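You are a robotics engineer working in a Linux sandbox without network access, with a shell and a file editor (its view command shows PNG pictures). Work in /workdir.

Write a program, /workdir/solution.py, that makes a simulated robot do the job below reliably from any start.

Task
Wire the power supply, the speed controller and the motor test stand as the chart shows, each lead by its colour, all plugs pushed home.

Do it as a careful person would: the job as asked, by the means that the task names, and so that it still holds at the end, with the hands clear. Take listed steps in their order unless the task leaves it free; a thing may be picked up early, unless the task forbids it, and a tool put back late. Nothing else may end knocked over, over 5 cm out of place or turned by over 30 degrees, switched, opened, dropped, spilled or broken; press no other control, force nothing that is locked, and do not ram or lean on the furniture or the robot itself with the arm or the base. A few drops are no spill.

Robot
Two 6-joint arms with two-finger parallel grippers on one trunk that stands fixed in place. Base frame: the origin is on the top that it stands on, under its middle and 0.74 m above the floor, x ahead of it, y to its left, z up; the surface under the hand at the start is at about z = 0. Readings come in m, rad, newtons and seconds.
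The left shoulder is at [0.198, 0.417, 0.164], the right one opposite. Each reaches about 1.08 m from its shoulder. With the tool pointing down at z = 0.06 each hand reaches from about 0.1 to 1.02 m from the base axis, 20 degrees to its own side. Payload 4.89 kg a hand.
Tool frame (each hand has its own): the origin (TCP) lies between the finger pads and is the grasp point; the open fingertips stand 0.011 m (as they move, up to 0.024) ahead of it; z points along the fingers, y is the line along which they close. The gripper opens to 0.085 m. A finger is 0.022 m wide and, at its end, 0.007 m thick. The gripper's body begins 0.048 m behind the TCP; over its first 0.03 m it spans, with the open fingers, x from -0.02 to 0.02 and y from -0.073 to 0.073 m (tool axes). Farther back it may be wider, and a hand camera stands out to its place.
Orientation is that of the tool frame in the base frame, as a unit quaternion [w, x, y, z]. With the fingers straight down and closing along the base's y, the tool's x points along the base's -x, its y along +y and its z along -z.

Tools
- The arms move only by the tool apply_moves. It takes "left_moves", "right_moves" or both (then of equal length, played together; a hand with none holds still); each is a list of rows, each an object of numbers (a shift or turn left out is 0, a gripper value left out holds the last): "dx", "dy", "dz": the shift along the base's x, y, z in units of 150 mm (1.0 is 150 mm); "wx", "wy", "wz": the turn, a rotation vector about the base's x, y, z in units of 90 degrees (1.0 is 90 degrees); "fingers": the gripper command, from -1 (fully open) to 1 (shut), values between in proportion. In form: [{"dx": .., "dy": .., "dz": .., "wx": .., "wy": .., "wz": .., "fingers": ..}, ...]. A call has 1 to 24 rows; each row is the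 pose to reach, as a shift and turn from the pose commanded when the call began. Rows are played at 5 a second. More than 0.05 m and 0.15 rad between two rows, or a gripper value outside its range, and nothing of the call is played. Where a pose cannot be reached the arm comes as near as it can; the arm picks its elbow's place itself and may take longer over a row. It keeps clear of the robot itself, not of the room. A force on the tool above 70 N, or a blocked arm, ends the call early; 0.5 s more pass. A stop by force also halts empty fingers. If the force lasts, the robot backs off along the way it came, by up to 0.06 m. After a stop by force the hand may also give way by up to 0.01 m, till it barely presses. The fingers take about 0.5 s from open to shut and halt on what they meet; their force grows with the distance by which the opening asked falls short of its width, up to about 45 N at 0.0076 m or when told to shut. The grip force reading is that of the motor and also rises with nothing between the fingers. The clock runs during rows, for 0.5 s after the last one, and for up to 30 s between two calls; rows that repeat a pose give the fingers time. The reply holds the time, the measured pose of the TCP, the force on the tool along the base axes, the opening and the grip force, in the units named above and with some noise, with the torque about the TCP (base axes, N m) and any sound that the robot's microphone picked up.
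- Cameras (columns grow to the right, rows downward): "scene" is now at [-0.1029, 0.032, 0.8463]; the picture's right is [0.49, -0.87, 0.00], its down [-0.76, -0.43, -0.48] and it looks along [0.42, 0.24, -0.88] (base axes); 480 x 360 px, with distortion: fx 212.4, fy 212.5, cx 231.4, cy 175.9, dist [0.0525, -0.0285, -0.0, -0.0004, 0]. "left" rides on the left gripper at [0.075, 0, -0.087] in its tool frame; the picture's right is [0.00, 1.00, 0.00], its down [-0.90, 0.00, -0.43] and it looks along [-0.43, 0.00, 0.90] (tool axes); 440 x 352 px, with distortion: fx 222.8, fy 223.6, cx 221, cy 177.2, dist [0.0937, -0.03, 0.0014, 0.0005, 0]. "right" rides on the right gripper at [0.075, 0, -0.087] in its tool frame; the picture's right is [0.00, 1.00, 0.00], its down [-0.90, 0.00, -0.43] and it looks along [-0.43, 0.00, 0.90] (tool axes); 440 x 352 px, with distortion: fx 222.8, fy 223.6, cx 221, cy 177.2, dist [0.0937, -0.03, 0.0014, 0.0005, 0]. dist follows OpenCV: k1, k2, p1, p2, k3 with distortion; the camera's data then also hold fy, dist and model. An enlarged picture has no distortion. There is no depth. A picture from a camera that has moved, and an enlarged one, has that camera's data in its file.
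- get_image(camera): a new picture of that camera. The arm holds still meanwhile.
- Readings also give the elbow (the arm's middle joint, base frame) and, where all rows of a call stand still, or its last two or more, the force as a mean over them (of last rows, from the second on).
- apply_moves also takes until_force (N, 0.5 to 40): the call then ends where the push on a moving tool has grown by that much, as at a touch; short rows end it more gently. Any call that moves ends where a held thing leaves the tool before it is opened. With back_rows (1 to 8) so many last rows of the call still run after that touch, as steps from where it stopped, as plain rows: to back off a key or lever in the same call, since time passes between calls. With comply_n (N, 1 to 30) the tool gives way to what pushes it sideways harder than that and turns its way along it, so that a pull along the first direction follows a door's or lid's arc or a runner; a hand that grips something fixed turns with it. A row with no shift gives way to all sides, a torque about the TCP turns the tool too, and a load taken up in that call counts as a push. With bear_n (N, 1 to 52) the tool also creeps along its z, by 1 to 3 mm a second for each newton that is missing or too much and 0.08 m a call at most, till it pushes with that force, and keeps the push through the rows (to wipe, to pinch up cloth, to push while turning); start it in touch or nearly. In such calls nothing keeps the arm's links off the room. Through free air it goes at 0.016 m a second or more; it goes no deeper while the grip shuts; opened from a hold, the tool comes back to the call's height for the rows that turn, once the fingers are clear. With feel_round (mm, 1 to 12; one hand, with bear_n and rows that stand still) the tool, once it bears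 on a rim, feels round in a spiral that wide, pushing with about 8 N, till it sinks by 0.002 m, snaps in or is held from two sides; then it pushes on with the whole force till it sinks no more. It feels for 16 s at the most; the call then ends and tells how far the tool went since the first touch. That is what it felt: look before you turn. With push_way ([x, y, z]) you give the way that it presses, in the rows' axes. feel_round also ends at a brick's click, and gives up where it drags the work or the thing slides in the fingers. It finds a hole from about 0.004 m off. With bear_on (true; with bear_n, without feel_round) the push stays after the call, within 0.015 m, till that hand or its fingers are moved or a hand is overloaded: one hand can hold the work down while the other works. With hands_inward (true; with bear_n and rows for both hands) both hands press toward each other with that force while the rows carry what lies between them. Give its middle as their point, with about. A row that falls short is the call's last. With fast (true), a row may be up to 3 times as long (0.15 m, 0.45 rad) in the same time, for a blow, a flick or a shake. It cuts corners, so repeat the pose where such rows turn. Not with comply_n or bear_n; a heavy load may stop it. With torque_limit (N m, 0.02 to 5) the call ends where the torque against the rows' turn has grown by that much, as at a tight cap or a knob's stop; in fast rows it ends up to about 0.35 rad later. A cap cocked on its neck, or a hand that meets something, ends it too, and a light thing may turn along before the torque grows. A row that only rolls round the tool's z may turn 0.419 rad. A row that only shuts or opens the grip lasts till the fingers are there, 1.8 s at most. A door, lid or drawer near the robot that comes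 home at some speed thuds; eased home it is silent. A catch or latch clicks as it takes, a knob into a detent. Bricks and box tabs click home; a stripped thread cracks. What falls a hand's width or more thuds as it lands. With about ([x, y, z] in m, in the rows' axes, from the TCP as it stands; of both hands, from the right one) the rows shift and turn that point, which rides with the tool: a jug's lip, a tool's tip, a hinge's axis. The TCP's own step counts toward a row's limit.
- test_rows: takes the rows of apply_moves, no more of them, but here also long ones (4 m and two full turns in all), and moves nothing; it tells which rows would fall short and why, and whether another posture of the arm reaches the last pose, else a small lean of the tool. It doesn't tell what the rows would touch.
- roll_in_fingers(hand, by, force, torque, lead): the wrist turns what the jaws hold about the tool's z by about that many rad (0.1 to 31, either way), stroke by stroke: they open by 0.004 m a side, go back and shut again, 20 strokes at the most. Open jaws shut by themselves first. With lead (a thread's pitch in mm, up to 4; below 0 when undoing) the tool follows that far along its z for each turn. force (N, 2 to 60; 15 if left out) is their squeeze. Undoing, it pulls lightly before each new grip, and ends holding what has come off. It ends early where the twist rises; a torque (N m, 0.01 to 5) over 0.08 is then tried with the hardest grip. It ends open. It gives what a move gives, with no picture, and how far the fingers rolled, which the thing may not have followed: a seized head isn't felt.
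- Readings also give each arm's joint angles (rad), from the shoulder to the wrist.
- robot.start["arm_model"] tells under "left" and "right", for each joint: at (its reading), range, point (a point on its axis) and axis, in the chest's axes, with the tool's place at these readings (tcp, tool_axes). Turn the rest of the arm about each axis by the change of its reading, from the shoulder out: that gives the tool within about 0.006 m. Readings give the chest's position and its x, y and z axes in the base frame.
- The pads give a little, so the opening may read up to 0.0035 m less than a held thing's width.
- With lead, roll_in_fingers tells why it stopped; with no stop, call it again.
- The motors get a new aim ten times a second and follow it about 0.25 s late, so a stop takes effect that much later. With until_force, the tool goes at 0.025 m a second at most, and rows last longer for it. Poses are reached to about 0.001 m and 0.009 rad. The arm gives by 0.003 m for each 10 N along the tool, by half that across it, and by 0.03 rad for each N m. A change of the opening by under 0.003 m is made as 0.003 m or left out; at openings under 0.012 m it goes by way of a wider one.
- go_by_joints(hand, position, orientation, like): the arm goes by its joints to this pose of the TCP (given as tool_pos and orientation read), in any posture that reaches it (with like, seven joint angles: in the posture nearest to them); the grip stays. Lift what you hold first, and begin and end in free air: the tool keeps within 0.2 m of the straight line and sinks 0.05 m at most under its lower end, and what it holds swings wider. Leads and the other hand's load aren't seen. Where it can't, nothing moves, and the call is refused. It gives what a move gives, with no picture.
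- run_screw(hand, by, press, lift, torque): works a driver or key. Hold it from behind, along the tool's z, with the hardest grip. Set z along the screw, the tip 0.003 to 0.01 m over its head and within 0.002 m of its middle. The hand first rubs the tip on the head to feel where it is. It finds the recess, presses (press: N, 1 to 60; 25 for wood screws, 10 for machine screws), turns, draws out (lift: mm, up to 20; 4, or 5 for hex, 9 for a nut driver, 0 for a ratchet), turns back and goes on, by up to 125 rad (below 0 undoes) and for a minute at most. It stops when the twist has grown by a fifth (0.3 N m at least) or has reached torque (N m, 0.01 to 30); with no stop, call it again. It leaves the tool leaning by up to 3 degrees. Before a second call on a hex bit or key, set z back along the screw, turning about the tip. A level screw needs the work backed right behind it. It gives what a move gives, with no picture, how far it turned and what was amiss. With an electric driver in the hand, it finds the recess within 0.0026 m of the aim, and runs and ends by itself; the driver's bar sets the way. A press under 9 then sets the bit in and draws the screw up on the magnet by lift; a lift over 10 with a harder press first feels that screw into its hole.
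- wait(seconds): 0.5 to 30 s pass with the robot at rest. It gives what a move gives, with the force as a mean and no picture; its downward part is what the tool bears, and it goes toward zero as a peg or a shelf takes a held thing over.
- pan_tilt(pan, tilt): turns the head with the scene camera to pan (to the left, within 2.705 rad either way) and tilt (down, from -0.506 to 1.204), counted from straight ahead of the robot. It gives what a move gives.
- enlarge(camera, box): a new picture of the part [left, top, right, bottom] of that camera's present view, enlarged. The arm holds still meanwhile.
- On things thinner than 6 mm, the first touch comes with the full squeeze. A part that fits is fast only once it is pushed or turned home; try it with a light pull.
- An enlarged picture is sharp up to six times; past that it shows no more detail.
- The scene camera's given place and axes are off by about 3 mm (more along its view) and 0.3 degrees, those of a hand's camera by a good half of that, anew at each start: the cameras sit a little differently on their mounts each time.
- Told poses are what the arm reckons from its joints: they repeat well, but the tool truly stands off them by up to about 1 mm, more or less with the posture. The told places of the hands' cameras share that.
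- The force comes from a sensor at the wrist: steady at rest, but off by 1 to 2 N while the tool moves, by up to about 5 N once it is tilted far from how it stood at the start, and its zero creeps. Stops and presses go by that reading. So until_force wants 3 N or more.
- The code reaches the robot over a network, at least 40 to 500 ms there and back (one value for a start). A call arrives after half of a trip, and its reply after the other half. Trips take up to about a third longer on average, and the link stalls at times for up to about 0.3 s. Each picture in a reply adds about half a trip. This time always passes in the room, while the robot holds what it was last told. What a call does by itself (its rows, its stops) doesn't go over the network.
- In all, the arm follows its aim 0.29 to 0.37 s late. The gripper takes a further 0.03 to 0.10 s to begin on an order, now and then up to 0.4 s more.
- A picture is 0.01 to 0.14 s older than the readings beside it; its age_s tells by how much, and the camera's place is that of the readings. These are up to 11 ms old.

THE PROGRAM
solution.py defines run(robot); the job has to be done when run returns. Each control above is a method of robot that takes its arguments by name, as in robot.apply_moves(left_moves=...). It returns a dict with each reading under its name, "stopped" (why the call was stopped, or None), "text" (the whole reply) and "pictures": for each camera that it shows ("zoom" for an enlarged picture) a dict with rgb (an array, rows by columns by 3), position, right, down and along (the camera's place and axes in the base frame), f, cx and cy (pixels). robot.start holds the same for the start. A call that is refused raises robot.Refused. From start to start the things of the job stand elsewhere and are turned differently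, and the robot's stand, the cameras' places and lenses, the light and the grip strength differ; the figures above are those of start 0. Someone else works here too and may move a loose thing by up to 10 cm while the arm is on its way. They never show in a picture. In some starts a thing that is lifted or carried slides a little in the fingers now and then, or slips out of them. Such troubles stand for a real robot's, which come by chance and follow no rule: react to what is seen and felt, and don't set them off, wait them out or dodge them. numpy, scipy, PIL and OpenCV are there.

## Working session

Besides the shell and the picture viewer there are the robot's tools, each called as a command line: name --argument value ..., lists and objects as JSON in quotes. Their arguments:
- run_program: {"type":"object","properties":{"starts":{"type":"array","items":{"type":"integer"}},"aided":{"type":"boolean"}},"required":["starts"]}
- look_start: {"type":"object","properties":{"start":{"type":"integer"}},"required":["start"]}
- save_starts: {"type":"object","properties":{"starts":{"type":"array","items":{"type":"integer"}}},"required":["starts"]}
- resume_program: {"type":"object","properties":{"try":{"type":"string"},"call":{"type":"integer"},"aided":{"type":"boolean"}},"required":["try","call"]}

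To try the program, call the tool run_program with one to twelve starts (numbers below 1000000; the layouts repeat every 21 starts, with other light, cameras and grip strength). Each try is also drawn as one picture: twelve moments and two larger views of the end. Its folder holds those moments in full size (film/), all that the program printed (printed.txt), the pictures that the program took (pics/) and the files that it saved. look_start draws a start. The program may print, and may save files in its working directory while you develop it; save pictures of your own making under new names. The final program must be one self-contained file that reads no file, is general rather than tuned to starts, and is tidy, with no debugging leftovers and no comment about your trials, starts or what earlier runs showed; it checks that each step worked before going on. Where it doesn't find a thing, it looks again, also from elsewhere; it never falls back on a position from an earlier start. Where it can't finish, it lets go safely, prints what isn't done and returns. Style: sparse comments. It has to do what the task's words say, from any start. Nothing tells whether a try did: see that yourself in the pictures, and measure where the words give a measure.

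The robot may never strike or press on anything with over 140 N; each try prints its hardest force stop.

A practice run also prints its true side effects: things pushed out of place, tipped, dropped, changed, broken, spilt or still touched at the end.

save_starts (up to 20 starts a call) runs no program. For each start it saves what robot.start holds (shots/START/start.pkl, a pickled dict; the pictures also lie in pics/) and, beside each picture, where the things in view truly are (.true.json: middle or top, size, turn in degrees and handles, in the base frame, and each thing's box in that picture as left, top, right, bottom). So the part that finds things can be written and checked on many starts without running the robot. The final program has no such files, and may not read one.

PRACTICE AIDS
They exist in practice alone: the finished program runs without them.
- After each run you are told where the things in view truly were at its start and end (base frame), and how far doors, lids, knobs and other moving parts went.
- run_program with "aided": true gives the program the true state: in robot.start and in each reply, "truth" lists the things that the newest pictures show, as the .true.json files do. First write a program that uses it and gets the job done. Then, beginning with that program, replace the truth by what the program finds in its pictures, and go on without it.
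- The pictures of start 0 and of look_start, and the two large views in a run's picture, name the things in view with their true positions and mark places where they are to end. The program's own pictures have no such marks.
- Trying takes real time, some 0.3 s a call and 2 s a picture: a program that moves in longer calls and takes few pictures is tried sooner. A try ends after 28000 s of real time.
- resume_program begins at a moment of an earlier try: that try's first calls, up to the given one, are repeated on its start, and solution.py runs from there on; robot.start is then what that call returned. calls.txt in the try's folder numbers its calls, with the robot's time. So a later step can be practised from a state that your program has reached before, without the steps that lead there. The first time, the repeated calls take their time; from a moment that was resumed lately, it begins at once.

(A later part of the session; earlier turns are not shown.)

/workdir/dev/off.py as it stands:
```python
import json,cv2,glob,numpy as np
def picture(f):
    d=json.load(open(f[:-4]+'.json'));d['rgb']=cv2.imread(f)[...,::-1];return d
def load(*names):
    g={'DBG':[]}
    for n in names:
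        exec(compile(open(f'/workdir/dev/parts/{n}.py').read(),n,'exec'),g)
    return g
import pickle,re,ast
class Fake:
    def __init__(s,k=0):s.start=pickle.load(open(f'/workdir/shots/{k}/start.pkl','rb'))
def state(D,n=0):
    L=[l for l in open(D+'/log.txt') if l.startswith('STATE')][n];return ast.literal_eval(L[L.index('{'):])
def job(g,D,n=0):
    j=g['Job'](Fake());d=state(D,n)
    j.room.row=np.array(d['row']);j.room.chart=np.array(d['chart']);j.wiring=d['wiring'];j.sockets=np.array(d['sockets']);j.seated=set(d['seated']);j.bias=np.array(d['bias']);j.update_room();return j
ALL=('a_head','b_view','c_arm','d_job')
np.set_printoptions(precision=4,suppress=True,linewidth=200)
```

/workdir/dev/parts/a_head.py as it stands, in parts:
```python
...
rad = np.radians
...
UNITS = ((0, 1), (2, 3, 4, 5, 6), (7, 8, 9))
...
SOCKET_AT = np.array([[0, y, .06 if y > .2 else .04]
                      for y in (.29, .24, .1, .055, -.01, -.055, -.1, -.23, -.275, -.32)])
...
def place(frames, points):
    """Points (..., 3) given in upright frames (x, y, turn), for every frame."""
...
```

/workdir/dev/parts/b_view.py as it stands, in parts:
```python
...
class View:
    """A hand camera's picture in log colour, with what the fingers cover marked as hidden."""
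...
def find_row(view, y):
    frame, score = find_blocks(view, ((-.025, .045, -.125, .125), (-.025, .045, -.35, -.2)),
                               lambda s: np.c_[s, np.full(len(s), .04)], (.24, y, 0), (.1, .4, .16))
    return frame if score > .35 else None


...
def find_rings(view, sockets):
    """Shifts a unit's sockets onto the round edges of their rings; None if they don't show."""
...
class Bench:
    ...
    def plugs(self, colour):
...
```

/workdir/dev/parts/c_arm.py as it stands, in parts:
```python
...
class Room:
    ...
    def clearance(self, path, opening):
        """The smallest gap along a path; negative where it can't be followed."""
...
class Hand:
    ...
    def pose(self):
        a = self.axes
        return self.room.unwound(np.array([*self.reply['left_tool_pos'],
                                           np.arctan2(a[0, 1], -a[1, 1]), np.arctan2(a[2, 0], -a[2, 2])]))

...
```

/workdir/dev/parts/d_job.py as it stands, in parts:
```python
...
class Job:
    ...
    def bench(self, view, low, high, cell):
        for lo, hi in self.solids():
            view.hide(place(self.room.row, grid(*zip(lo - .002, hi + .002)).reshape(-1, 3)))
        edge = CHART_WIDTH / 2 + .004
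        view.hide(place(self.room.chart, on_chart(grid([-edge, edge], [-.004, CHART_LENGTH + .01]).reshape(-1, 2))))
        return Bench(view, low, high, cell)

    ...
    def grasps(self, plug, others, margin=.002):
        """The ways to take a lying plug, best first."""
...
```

View /workdir/dev/m1.png

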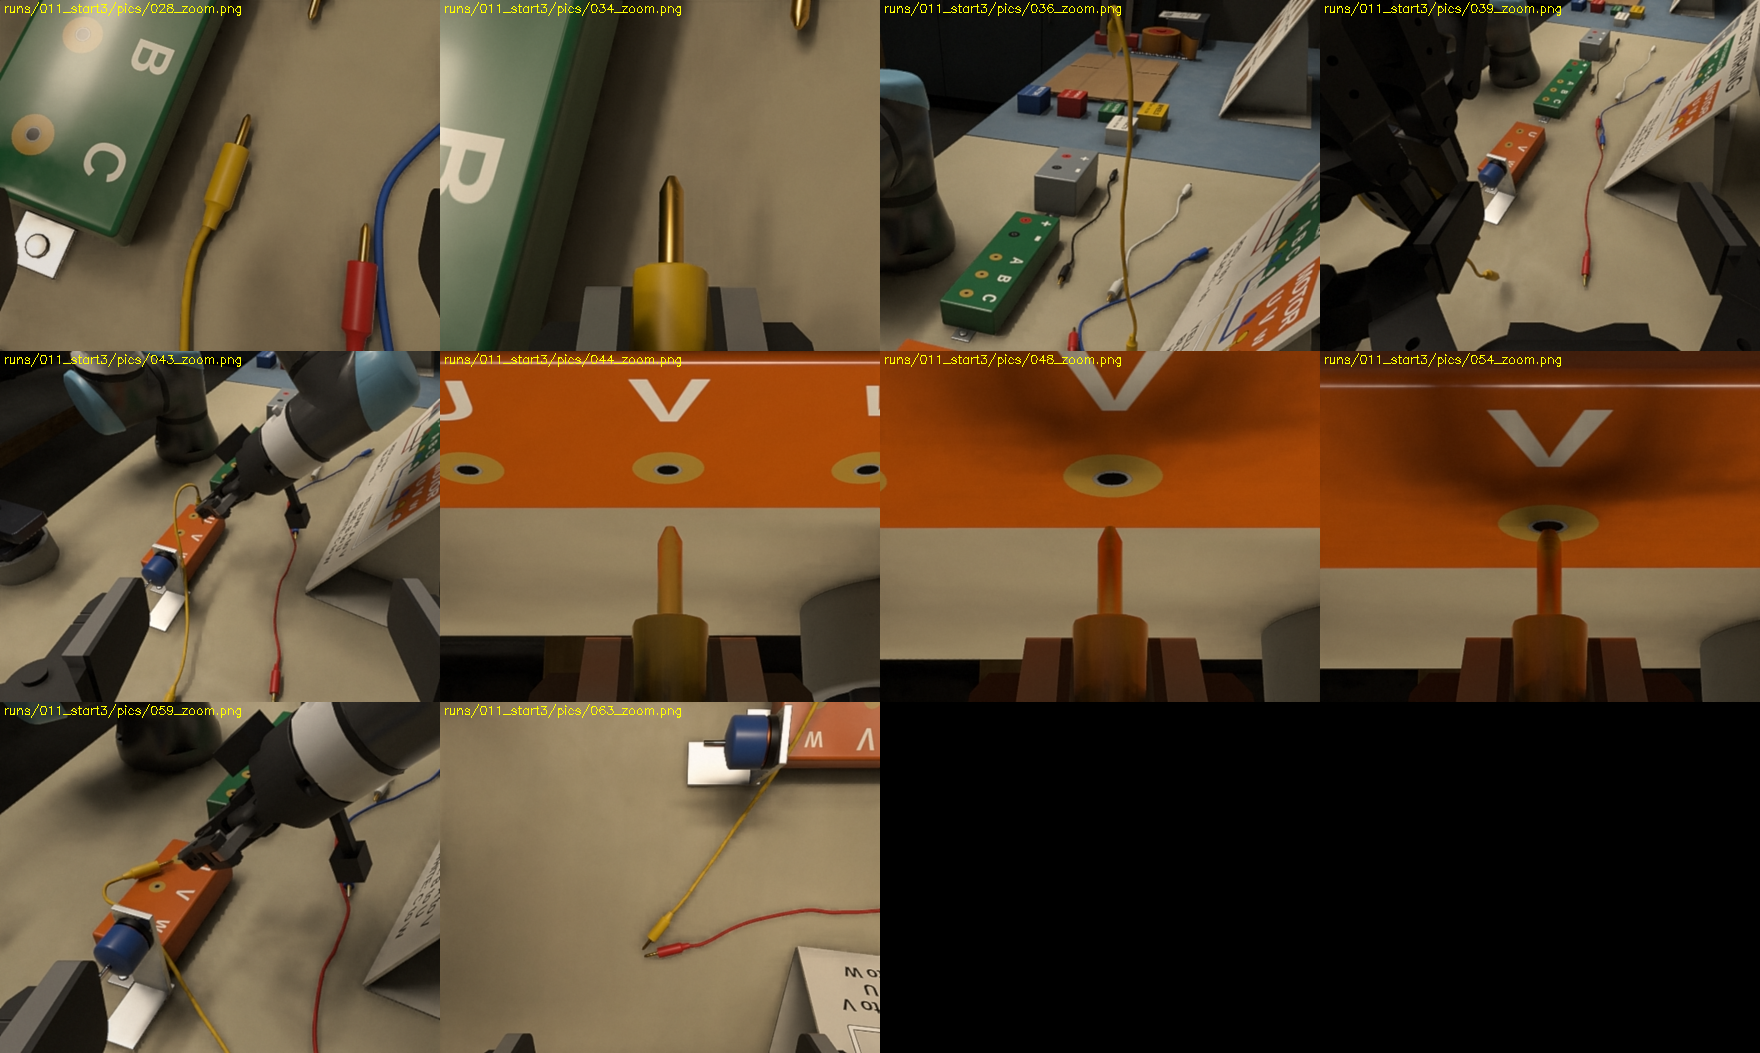

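```bash
cd /workdir/dev; grep '^tip' ../runs/011_start3/log.txt | rev | cut -c1-25 | rev; cat > t4.py <<'E'
from off import *
g=load(*ALL);globals().update(g);D='../runs/011_start3';j=job(g,D)
v=View(picture(D+'/pics/028_zoom.png'));b=j.bench(v,np.array([.22,.23,0]),np.array([.38,.39,0]),.0005)
for p in b.plugs('yellow'):
    print(p.front,np.degrees(p.bearing),p.score)
    for gr in j.grasps(p,np.zeros((0,3))):print(gr.cost,gr.pose,j.room.clearance(gr.pose[None],gr.opening))
print(j.room.clearance(np.array([[.3019,.2925,.0271,rad(101.5),rad(45)]]),.0245))
# heights of the tops from pairs of views
from cam import Cam,tri
for k in(0,4,8,10,14,2):
    D=f'../runs/008_start{k}';F=sorted(glob.glob(D+'/pics/*.png'))[3:];V=[View(picture(f)) for f in F];row=find_row(V[0],.3);row[2]=0;o=[]
    for u in UNITS:
        S=place(row,SOCKET_AT[list(u)]);obs=[]
        for v in V[3:]:
            if v.focal[0]>800:
                for s in S:
                    r=find_rings(v,s[None])
                    if r is not None and np.linalg.norm(r[0]-s)<.009:obs.append((round(s[1],3),v.eye,r[0]))
        Z=[]
        for y in {y for y,_,_ in obs}:
            O=[(e,r) for yy,e,r in obs if yy==y]
            if np.ptp([e[1] for e,r in O])>.1:
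                A=np.zeros((3,3));B=np.zeros(3)
                for e,r in O:d=(r-e)/np.linalg.norm(r-e);M=np.eye(3)-np.outer(d,d);A+=M;B+=M@e
                Z.append(np.linalg.solve(A,B)[2]*1000)
        o.append(np.round(Z,1).tolist())
    print(k,o)
E
python3 t4.py
```

```text
[0.2987 0.323  0.006 ] 90.0 1.7920322
0.5 [0.3004 0.2938 0.0249 1.7708 0.7854] 0.0029027802978172394
0.6567828118030428 [0.3021 0.2944 0.0249 1.9708 0.7854] 0.004296515645908716
0.8949273106792247 [0.3037 0.2952 0.0249 2.1708 0.7854] 0.003152180679623258
0.004684246202006812
0 [[60.9, 61.0], [], [38.1, 38.4, 38.4]]
4 [[60.8, 60.6], [], [35.6, 35.3]]
8 [[60.7], [37.7], [38.0, 37.8]]
10 [[62.7, 62.8], [], [38.2, 37.9, 38.0]]
14 [[58.7], [], [32.9, 33.2]]
2 [[59.4], [], [38.5, 38.5]]bash: rev: command not found
bash: rev: command not found
```

```bash
cd /workdir/dev; wc -l parts/*.py *.py; cat parts/a_head.py; cat parts/b_view.py
```

```text
   75 parts/a_head.py
  208 parts/b_view.py
  221 parts/c_arm.py
  201 parts/d_job.py
   32 base0.py
   57 base1.py
    4 build.py
   24 cam.py
   23 chart.py
   35 col.py
   35 geo.py
   51 hook.py
   25 lay.py
   15 mont.py
   18 off.py
   18 t3.py
   27 t4.py
   15 t_p2.py
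   29 t_plug.py
   18 t_row.py
   16 x1.py
   21 x2.py
 1168 total
"""Wires the power supply, the speed controller and the motor stand as the chart shows.

A pose is (x, y, z, bearing, pitch) of the left hand: pitch 0 has the fingers straight down, and a
positive pitch swings them toward the bearing. A lying plug is taken at +45 degrees, its pin along
the bearing, so that the pin points straight down at -45 degrees.
"""
from collections import namedtuple
from itertools import product

import cv2
import numpy as np
from scipy.optimize import linear_sum_assignment
from scipy.spatial.transform import Rotation

rad = np.radians
UP = np.array([0., 0., 1.])

SOCKETS = ('supply +', 'supply -', 'controller +', 'controller -', 'A', 'B', 'C', 'U', 'V', 'W')
UNITS = ((0, 1), (2, 3, 4, 5, 6), (7, 8, 9))
# The bench set's build, from the middle of the controller's line of sockets.
SOCKET_AT = np.array([[0, y, .06 if y > .2 else .04]
                      for y in (.29, .24, .1, .055, -.01, -.055, -.1, -.23, -.275, -.32)])
HOUSINGS = ((0, (-.025, .2, 0), (.045, .33, .06)),
            (1, (-.025, -.125, 0), (.045, .125, .04)),
            (2, (-.025, -.35, 0), (.045, -.2, .04)),
            (2, (.024, -.366, 0), (.062, -.355, .1)),
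            (2, (.024, -.412, .06), (.062, -.36, .1)),
            (2, (.02, -.42, 0), (.066, -.355, .008)))
CHART_WIDTH, CHART_LENGTH, CHART_LEAN = .42, .303, rad(30)
CHART_DOTS = np.array([(u, .186) for u in (.174, .145, .064, .038, 0, -.026, -.0525, -.1275, -.1535, -.18)])
# Log colour against white paper: lightness, red over green, green over blue.
INKS = {'black': (-1.5, 0, 0), 'red': (-.9, 1.2, 0), 'blue': (-.8, -.6, -.6),
        'white': (0, 0, 0), 'yellow': (-.5, .2, 1.3)}

PIN, BARREL, RELIEF, RADIUS, CORD = .016, .026, .01, .006, .3

Plug = namedtuple('Plug', 'colour front bearing score')


def toward(angle):
    angle = np.asarray(angle, float)
    return np.stack([np.cos(angle), np.sin(angle), 0 * angle], -1)


def wrap(angle):
    return (angle + np.pi) % (2 * np.pi) - np.pi


def ramp(value, zero, one):
    return np.clip((value - zero) / (one - zero), 0, 1)


def grid(*axes):
    return np.stack(np.meshgrid(*axes, indexing='ij'), -1)


def place(frames, points):
    """Points (..., 3) given in upright frames (x, y, turn), for every frame."""
    frames = np.asarray(frames, float)
    x, y, turn = (frames[..., k].reshape(frames.shape[:-1] + (1,) * (points.ndim - 1)) for k in range(3))
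    c, s = np.cos(turn), np.sin(turn)
    return np.stack([x + c * points[..., 0] - s * points[..., 1],
                     y + s * points[..., 0] + c * points[..., 1], points[..., 2] + 0 * x], -1)


def within(frame, points):
    """Base-frame points as seen from an upright frame."""
    return place((0, 0, -frame[2]), points - [frame[0], frame[1], 0])


def on_chart(spots):
    spots = np.asarray(spots, float)
    return np.stack([spots[..., 1] * np.sin(CHART_LEAN), spots[..., 0], spots[..., 1] * np.cos(CHART_LEAN)], -1)


# ---------------------------------------------------------------- seeing

class View:
    """A hand camera's picture in log colour, with what the fingers cover marked as hidden."""

    def __init__(self, picture, opening=.085):
        self.eye = np.array(picture['position'], float)
        self.axes = np.array([picture[k] for k in ('right', 'down', 'along')], float)
        self.focal = np.array([picture['f'], picture.get('fy') or picture['f']])
        self.centre = np.array([picture['cx'], picture['cy']])
        self.lens = picture['dist'][:2] if picture.get('dist') is not None else (0, 0)
        red, green, blue = np.log(np.asarray(picture['rgb'], np.float32) + 4).transpose(2, 0, 1)
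        self.colour = np.dstack([(red + green + blue) / 3, red - green, green - blue])
        down, across = ((grid(*map(np.arange, red.shape)) - self.centre[::-1]) / self.focal[::-1]).transpose(2, 0, 1)
        between = (np.abs(across) < 4 * opening - .05) & (down < .55)
        self.seen = np.float32((down < .12) | between)

    def pixel(self, points):
        local = (points - self.eye) @ self.axes.T
        flat = local[..., :2] / np.maximum(local[..., 2:], 1e-3)
        r2 = np.minimum((flat ** 2).sum(-1, keepdims=True), 2)
        return flat * (1 + self.lens[0] * r2 + self.lens[1] * r2 ** 2) * self.focal + self.centre

    def sample(self, image, points):
        return lookup(image, self.pixel(points))

    def hide(self, corners):
        pixels = np.clip(self.pixel(np.asarray(corners)), -1e4, 1e4)
        cv2.fillConvexPoly(self.seen, cv2.convexHull(np.int32(pixels.round())), 0)


def lookup(image, pixels):
    """Interpolated image values at (column, row) positions; 0 outside."""
    flat = np.float32(pixels).reshape(-1, 2)
    padded = np.resize(flat, (len(flat) // 1024 + 1, 1024, 2))
    values = cv2.remap(np.float32(image), padded, None, cv2.INTER_LINEAR)
    return values.reshape((-1,) + image.shape[2:])[:len(flat)].reshape(pixels.shape[:-1] + image.shape[2:])


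def best_frame(score, start, spans, steps, rounds=3):
    """Coarse-to-fine search for the frame with the highest score."""
    spans, steps = np.array(spans, float), np.array(steps, float)
    for _ in range(rounds):
        frames = start + grid(*[np.arange(-(s // d), s // d + 1) * d for s, d in zip(spans + 1e-9, steps)])
        frames = frames.reshape(-1, len(spans))
        scores = np.concatenate([score(part) for part in np.array_split(frames, len(frames) // 2000 + 1)])
        start, spans, steps = frames[scores.argmax()], np.minimum(spans, steps * 4 / 3), steps / 3
    return start, scores.max()


def find_blocks(view, blocks, lift, start, spans):
    """Fits a green and an orange rectangle (a0, a1, b0, b1) that `lift` sets into space."""
    shade = view.colour - np.median(view.colour[view.seen > 0], 0)
    masks = [cv2.blur(m * view.seen, (3, 3)) for m in (
        ramp(shade[..., 1], -.08, -.2) * ramp(shade[..., 2], -.35, -.2),
        ramp(shade[..., 1], .15, .35) * ramp(shade[..., 2], -.1, 0))]
    shapes = []
    for a0, a1, b0, b1 in blocks:
        def frame(out):
            spots = grid(np.linspace(a0 - out, a1 + out, 7), np.linspace(b0 - out, b1 + out, 7))
            return lift(np.concatenate([spots[0], spots[-1], spots[1:-1, 0], spots[1:-1, -1]]))
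        shapes.append((np.concatenate([frame(-.002), frame(-.01)]), np.concatenate([frame(.002), frame(.01)])))

    def score(frames):
        return sum(view.sample(mask, place(frames, inner)).mean(-1) - .7 * view.sample(mask, place(frames, outer)).mean(-1)
                   for mask, (inner, outer) in zip(masks, shapes)) / 2

    return best_frame(score, np.array(start), spans, (.012, .012, .08))


def find_row(view, y):
    frame, score = find_blocks(view, ((-.025, .045, -.125, .125), (-.025, .045, -.35, -.2)),
                               lambda s: np.c_[s, np.full(len(s), .04)], (.24, y, 0), (.1, .4, .16))
    return frame if score > .35 else None


def find_chart(view):
    frame, score = find_blocks(view, ((-.0665, .078, .174, .2525), (-.197, -.111, .174, .2525)),
                               on_chart, (.49, view.eye[1], 0), (.14, .3, .4))
    return frame if score > .3 else None


def read_chart(view, chart):
    """The two sockets of each colour, from the terminal dots; None unless all ten are clear."""
    patch = grid([-.002, 0, .002], [-.002, 0, .002]).reshape(-1, 2)
    dots = place(chart, on_chart(CHART_DOTS[:, None] + patch))
    paper = place(chart, on_chart(grid(np.linspace(-.15, .15, 30), [.095, .165]).reshape(-1, 2)))
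    if view.sample(view.seen, dots).min() < 1:
        return None
    shades = np.median(view.sample(view.colour, dots), 1) - np.median(view.sample(view.colour, paper), 0)
    misfit = np.linalg.norm((shades[:, None] - list(INKS.values())) * [.6, 1, 1], axis=-1)
    inks = linear_sum_assignment(np.repeat(misfit, 2, 1))[1] // 2
    if (inks != misfit.argmin(1)).any():
        return None
    return {colour: tuple(np.flatnonzero(inks == k)) for k, colour in enumerate(INKS)}


def find_rings(view, sockets):
    """Shifts a unit's sockets onto the round edges of their rings; None if they don't show."""
    rays = toward(np.linspace(0, 2 * np.pi, 24, endpoint=False))
    image = cv2.GaussianBlur(view.colour * np.float32([1, 1.5, 1.5]), (0, 0), .6)

    def score(shifts):
        middles = (sockets + np.pad(shifts, ((0, 0), (0, 1)))[:, None])[:, :, None]
        step = view.sample(image, middles + .0072 * rays) - view.sample(image, middles + .0088 * rays)
        strength = np.linalg.norm(step.mean(2), axis=-1)
        evenness = strength / (np.linalg.norm(step, axis=-1).mean(2) + .03)
        return (np.sqrt(strength) * evenness).mean(1)

    if view.sample(view.seen, sockets[:, None] + .022 * rays).min() < 1:
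        return None
    shift, best = best_frame(score, np.zeros(2), (.014, .014), (.001, .001))
    return sockets + [*shift, 0] if best > .17 else None


def lead_masks(shade):
    """How far each pixel has each lead's colour, from its log colour against the beige bench."""
    light, warm, sunny = np.moveaxis(shade, -1, 0)
    blue = ramp(sunny, -.3, -.55) * ramp(warm, -.15, -.3)
    plain = ramp(warm, .2, .1) * (1 - cv2.dilate(blue, np.ones((5, 5))))
    return {'red': ramp(warm, .3, .6) * ramp(sunny, .7, .4),
            'yellow': ramp(sunny, .4, .8) * ramp(warm, .7, .45),
            'blue': blue,
            'black': plain * ramp(sunny + warm / 2 + .08 * light, -.02, -.11) * ramp(light, -.35, -.6),
            'white': plain * ramp(sunny + warm / 2, -.03, -.11) * ramp(light, -.4, -.15)}


class Bench:
    """A view spread out flat at the height of a lying plug, and the leads that it shows."""

    def __init__(self, view, low, high, cell):
        self.low, self.cell = np.array(low[:2], float), cell
        self.points = grid(np.arange(low[0], high[0], cell), np.arange(low[1], high[1], cell), [RADIUS])[:, :, 0]
        self.eye = view.eye
        self.seen = np.float32(view.sample(view.seen, self.points) > .99)
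        colour = view.sample(view.colour, self.points)
        usual = np.median(colour[self.seen > 0], 0) if self.seen.any() else np.zeros(3)
        shade = np.float32(colour - usual) * self.seen[..., None]
        small = cv2.resize(shade, None, fx=cell / .003, fy=cell / .003, interpolation=cv2.INTER_AREA)
        ground = cv2.medianBlur(np.uint8(np.clip(small * 128 + 128, 0, 255)), 21) / np.float32(128) - 1
        shade -= cv2.resize(ground, shade.shape[1::-1]) * self.seen[..., None]
        self.shade = cv2.GaussianBlur(shade, (0, 0), .8)
        self.masks = lead_masks(self.shade)

    def at(self, image, points):
        return lookup(image, ((points[..., :2] - self.low) / self.cell)[..., ::-1])

    def cord(self, colour):
        """Points that lie on the lead of this colour."""
        return self.points[::2, ::2][self.masks[colour][::2, ::2] > .6]

    def plugs(self, colour):
        mask = self.masks[colour]
        brass = ramp(self.shade[..., 2], .12, .32) * ramp(self.shade[..., 1], .5, .35)

        near = cv2.dilate(mask, np.ones((int(.011 / self.cell),) * 2))
        body = np.linspace(-BARREL + .001, -.001, 9)
        pin = strip(np.linspace(.002, PIN - .004, 5), [-.0008, .0008])
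        parts = ((mask, strip(body, [-.0048, -.003, 0, .003, .0048]), 1),
                 (mask, strip(body, [-.009, -.0072, .0072, .009]), -.6),
                 (mask, strip([.001, .003, .006], [-.005, -.0035, .0035, .005]), -.5),
                 (mask, strip(-BARREL - np.array([.002, .005, .008]), [-.0025, .0025]), .25),
                 (near, strip([-BARREL - .022, -BARREL - .028], [0]), .15),
                 (near, strip([PIN + .009, PIN + .013], [0]), -.3),
                 (brass, pin, .4))

        def score(frames):
            return sum(weight * self.at(image, place(frames, spots)).mean(-1) for image, spots, weight in parts)

        size = int(.009 / self.cell) | 1
        thick = cv2.blur(mask, (size, size))
        turns = np.arange(0, 2 * np.pi, rad(10))
        found = []
        for _ in range(8):
            spot = np.unravel_index(thick.argmax(), thick.shape)
            if thick[spot] < .55:
                break
            middle = self.points[spot]
            thick[np.linalg.norm(self.points - middle, axis=-1) < .015] = 0
            starts = np.concatenate([np.c_[(middle + d * toward(turns) + s * toward(turns + np.pi / 2))[:, :2], turns]
                                     for d in np.arange(.002, .03, .003) for s in (-.002, 0, .002)])
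            scores = score(starts)
            facing = np.cos(starts[:, 2] - starts[scores.argmax(), 2]) > 0
            for way in (facing, ~facing):
                frame, fit = best_frame(score, starts[way][scores[way].argmax()],
                                        (.003, .003, .12), (.001, .001, .04), 2)
                whole = self.at(self.seen, place(frame, strip([-BARREL - .005, .006], [0]))).min() > .9
                if whole and fit > 1.05 and self.at(brass, place(frame, pin)).mean() > .3:
                    found.append(Plug(colour, np.r_[frame[:2], RADIUS], frame[2], fit))
        return distinct(found)


def strip(along, across):
    return grid(along, across, [RADIUS]).reshape(-1, 3)


def middle_of(plug):
    return plug.front - BARREL / 2 * toward(plug.bearing)


def distinct(plugs):
    kept = []
    for plug in sorted(plugs, key=lambda p: -p.score):
        if all(np.linalg.norm(middle_of(plug) - middle_of(other)) > .028 for other in kept):
            kept.append(plug)
    return kept
```

```bash
cd /workdir/dev; cat parts/c_arm.py
```

```text
# ---------------------------------------------------------------- moving

OPEN = .085
CAMERA = np.array([.075, 0, -.087])
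CAMERA_AXES = np.array([[0, 1, 0], [-.902, 0, -.432], [-.432, 0, .902]])
PAD_CORNER = np.array([-.011, 0, .0235])


class Setback(Exception):
    """A step didn't work; the job goes on from a new look."""


def tool_axes(poses):
    ahead, pitch = toward(poses[..., 3]), poses[..., 4, None]
    x, z = np.cos(pitch) * ahead + np.sin(pitch) * UP, np.sin(pitch) * ahead - np.cos(pitch) * UP
    return np.stack([x, np.cross(z, x), z], -1)


def pose_with(tool_point, at, bearing, pitch):
    """The pose that brings a point of the tool to a place."""
    pose = np.array([0, 0, 0, bearing, pitch], float)
    pose[:3] = at - tool_axes(pose) @ tool_point
    return pose


def shifted(pose, by):
    return pose + [*by, 0, 0]


def steps(poses, length=.02, turn=.1):
    """The straight path through the poses, cut into short steps."""
    path = []
    for a, b in zip(poses, poses[1:]):
        count = int(np.ceil(max(np.linalg.norm((b - a)[:3]) / length, np.linalg.norm((b - a)[3:]) / turn, 1e-6)))
        path.extend(np.linspace(a, b, count + 1)[1:])


def hand_balls(opening):
    """Balls (x, y, z, radius) in the tool frame that enclose the hand and its camera."""
    half = opening / 2
    outline = np.array([(.011, half + .007, .0235), (.011, half + .013, -.005),
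                        (.0175, half + .0315, -.0265), (.02, .061 + .15 * opening, -.063)])
    edge = np.concatenate([np.linspace(a, b, 3, endpoint=False) for a, b in zip(outline, outline[1:])] + [outline[-1:]])
    fingers = np.concatenate([edge * [sx, sy, 1] for sx in (-1, 1) for sy in (-1, 0, 1)])
    body = [(0, y, -.08, .025) for y in (-.04, .04)] + [(0, 0, z, .043) for z in np.arange(-.095, -.31, -.035)]
    return np.concatenate([np.pad(fingers, ((0, 0), (0, 1))), body, [(.083, 0, -.103, .03), (.05, 0, -.125, .025)]])


def box_gap(points, low, high):
    beyond = np.maximum(low - points, points - high)
    return np.linalg.norm(np.maximum(beyond, 0), axis=-1) + np.minimum(beyond.max(-1), 0)


class Room:
    """What the left arm can reach, and what stands in its way."""

    def __init__(self, base):
        self.base = base
        self.row = self.chart = None
        self.boxes = []
        self.fixtures = [((.74, -2, -1), (2, 2, 2)), ((-.3, -.08, 0), (.09, .08, 1)),
                         ((-.1, -.55, 0), (.17, -.2, 1.1)), ((-.1, -.5, .66), (.36, -.21, 1.1))]

    def posture(self, poses):
        """Heading of the arm, roll of the wrist, whether the joints allow it, and balls for the links."""
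        axes = tool_axes(poses)
        x, z = axes[..., 0], axes[..., 2]
        wrist = poses[:, :3] - .242 * z - self.base
        radius = np.hypot(wrist[:, 0], wrist[:, 1])
        heading = np.arctan2(wrist[:, 1], wrist[:, 0]) + np.arcsin(np.minimum(.134 / radius, 1))
        ahead, side = toward(heading), toward(heading - np.pi / 2)
        lean = np.arctan2(-(z * ahead).sum(1), -z[:, 2])[:, None]
        link = np.cos(lean) * ahead - np.sin(lean) * UP
        end = wrist - .134 * side - .1 * link
        span = np.linalg.norm(end, axis=1)
        lift = (np.arctan2(end[:, 2], (end * ahead).sum(1))
                + np.arccos(np.clip((.425 ** 2 - .392 ** 2 + span ** 2) / (.85 * span), -1, 1)))[:, None]
        elbow = .425 * (np.cos(lift) * ahead + np.sin(lift) * UP)
        roll = np.arctan2((x * np.cross(z, link)).sum(1), -(x * link).sum(1))
        possible = (radius > .2) & (span > .16) & (span < .8) & (np.abs(roll) < 3.03)
        lower = [elbow + k * (end - elbow) for k in (.2, .4, .6, .8)]
        lower += [end + k * side for k in (-.02, .04, .1, .16)] + [wrist - .05 * link, wrist + .03 * link]
        upper = [k * elbow + .138 * side for k in (0, .15, .3, .5)] + [0 * side, 0 * side - .1 * UP]
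        return heading, roll, possible, np.stack(lower, 1) + self.base, np.stack(upper, 1) + self.base

    def unwound(self, pose):
        """The same pose, its bearing counted the way the wrist has to turn to get there."""
        heading = self.posture(pose[None])[0][0]
        return np.r_[pose[:3], heading + (pose[3] - heading) % (2 * np.pi), pose[4]]

    def clearance(self, path, opening):
        """The smallest gap along a path; negative where it can't be followed."""
        _, roll, possible, lower, upper = self.posture(path)
        if not possible.all() or np.abs(np.diff(roll)).max(initial=0) > 1:
            return -1.
        balls = hand_balls(opening)
        hand = path[:, None, :3] + balls[:, :3] @ tool_axes(path).transpose(0, 2, 1)
        points = np.concatenate([hand, lower], 1)
        radii = np.r_[balls[:, 3], np.full(lower.shape[1], .05)]
        gaps = [box_gap(points, *box) for box in self.fixtures]
        gaps.append(np.where(radii > 0, points[..., 2], 1))
        if self.row is not None:
            local = within(self.row, points)
            gaps += [box_gap(local, *box) for box in self.boxes]
        if self.chart is not None:
            local = within(self.chart, points)
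            face = local[..., 2] * np.sin(CHART_LEAN) - local[..., 0] * np.cos(CHART_LEAN)
            gaps.append(np.maximum(face, box_gap(local, (0, -CHART_WIDTH / 2, -1), (.2, CHART_WIDTH / 2, .266))) - .004)
        own = np.linalg.norm(hand[:, ::3, None] - upper[:, None], axis=-1) - balls[::3, 3, None] - .085
        return min((np.min(gaps, 0) - radii).min(), own.min())

    def routes(self, start, goal, height):
        """Ways from start to goal, the plainest first."""
        lane = self.row[0] if self.row is not None else .225
        yield [start, goal]
        for rise, upright, out in product((0, .06, .14), (0, .5, 1), (.14, .2, .1)):
            vias = [self.unwound(np.array([np.clip(p[0], lane + out, lane + out + .06), p[1],
                                           max(p[2], height + rise), p[3], p[4] * (1 - upright)]))
                    for p in (start, goal)]
            yield [start, *vias, goal]

    def route(self, start, goal, opening, height=.2, allowed=None):
        start, goal = self.unwound(start), self.unwound(goal)
        ends = [self.clearance(p[None], opening) for p in (start, goal)]
        if ends[1] < 0:
            return None
        for poses in self.routes(start, goal, height):
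            path = steps(poses)
            if self.clearance(path, opening) > min(.025, *ends) - .002 and (allowed is None or allowed(path)):
                return poses[1:]
        return None


class Hand:
    """The left hand."""

    def __init__(self, robot, room):
        self.robot, self.room = robot, room
        self.reply = robot.start
        self.opening = OPEN
        self.sounds = []

    def call(self, name, **arguments):
        self.reply = {**self.reply, **getattr(self.robot, name)(**arguments)}
        self.sounds += [sound for sound in ('snap', 'pop') if sound in self.reply['text'].partition('heard')[2]]
        return self.reply

    @property
    def axes(self):
        w, x, y, z = self.reply['left_orientation']
        return Rotation.from_quat([x, y, z, w]).as_matrix()

    @property
    def pose(self):
        a = self.axes
        return self.room.unwound(np.array([*self.reply['left_tool_pos'],
                                           np.arctan2(a[0, 1], -a[1, 1]), np.arctan2(a[2, 0], -a[2, 2])]))

    @property
    def width(self):
        return self.reply['left_gripper_width']

    @property
    def force(self):
        return np.array(self.reply['left_wrist_force'])

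    def where(self, tool_point):
        return self.reply['left_tool_pos'] + self.axes @ tool_point

    def play(self, shifts, turns=None, **options):
        turns = np.zeros((len(shifts), 3)) if turns is None else turns
        rows = [dict(zip(('dx', 'dy', 'dz', 'wx', 'wy', 'wz', 'fingers'),
                         map(float, [*np.divide(shift, .15), *turn / (np.pi / 2), 1 - 2 * self.opening / OPEN])))
                for shift, turn in zip(shifts, turns)]
        return self.call('apply_moves', left_moves=rows, **options)

    def follow(self, poses, step=.04, opening=None, rest=1, **options):
        """Goes through the poses; False if the arm was stopped or fell short."""
        if opening is not None:
            self.opening = opening
        chain = [self.pose]
        for pose in poses:
            chain.append(self.room.unwound(pose))
        path = steps(chain, step, min(.135, step * 5))
        for part in np.array_split(path, len(path) // (24 - rest) + 1):
            part = np.concatenate([part, np.repeat(part[-1:], rest, 0)])
            turns = Rotation.from_matrix(tool_axes(part) @ self.axes.T).as_rotvec()
            self.play(part[:, :3] - self.reply['left_tool_pos'], turns, **options)
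            if self.reply['stopped'] or np.linalg.norm(self.pose[:3] - part[-1, :3]) > .012:
                return False
        return True

    def go(self, poses, **options):
        if not self.follow(poses, **options):
            raise Setback('the arm was held up: %s' % (self.reply['stopped'] or 'it fell short'))

    def travel(self, goal, height=.2, allowed=None, **options):
        poses = self.room.route(self.pose, goal, max(self.opening, options.get('opening', 0)), height, allowed)
        if poses is None:
            raise Setback('no clear way for the arm')
        self.go(poses, **options)

    def grip(self, opening):
        self.opening = opening
        self.play(np.zeros((3, 3)))

    def view(self):
        return View(self.call('get_image', camera='left')['pictures']['left'], self.width)

    def zoom(self, point, factor):
        """An enlarged view round a point."""
        whole = self.robot.start['pictures']['left']
        local = CAMERA_AXES @ (self.axes.T @ (point - self.reply['left_tool_pos']) - CAMERA)
        size = np.array(whole['rgb'].shape[1::-1])
        half = size / factor / 2
        middle = np.clip(local[:2] / local[2] * whole['f'] + [whole['cx'], whole['cy']], half, size - half)
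        box = [int(round(v)) for v in (*(middle - half), *(middle + half))]
        return View(self.call('enlarge', camera='left', box=box)['pictures']['zoom'], self.width)
```

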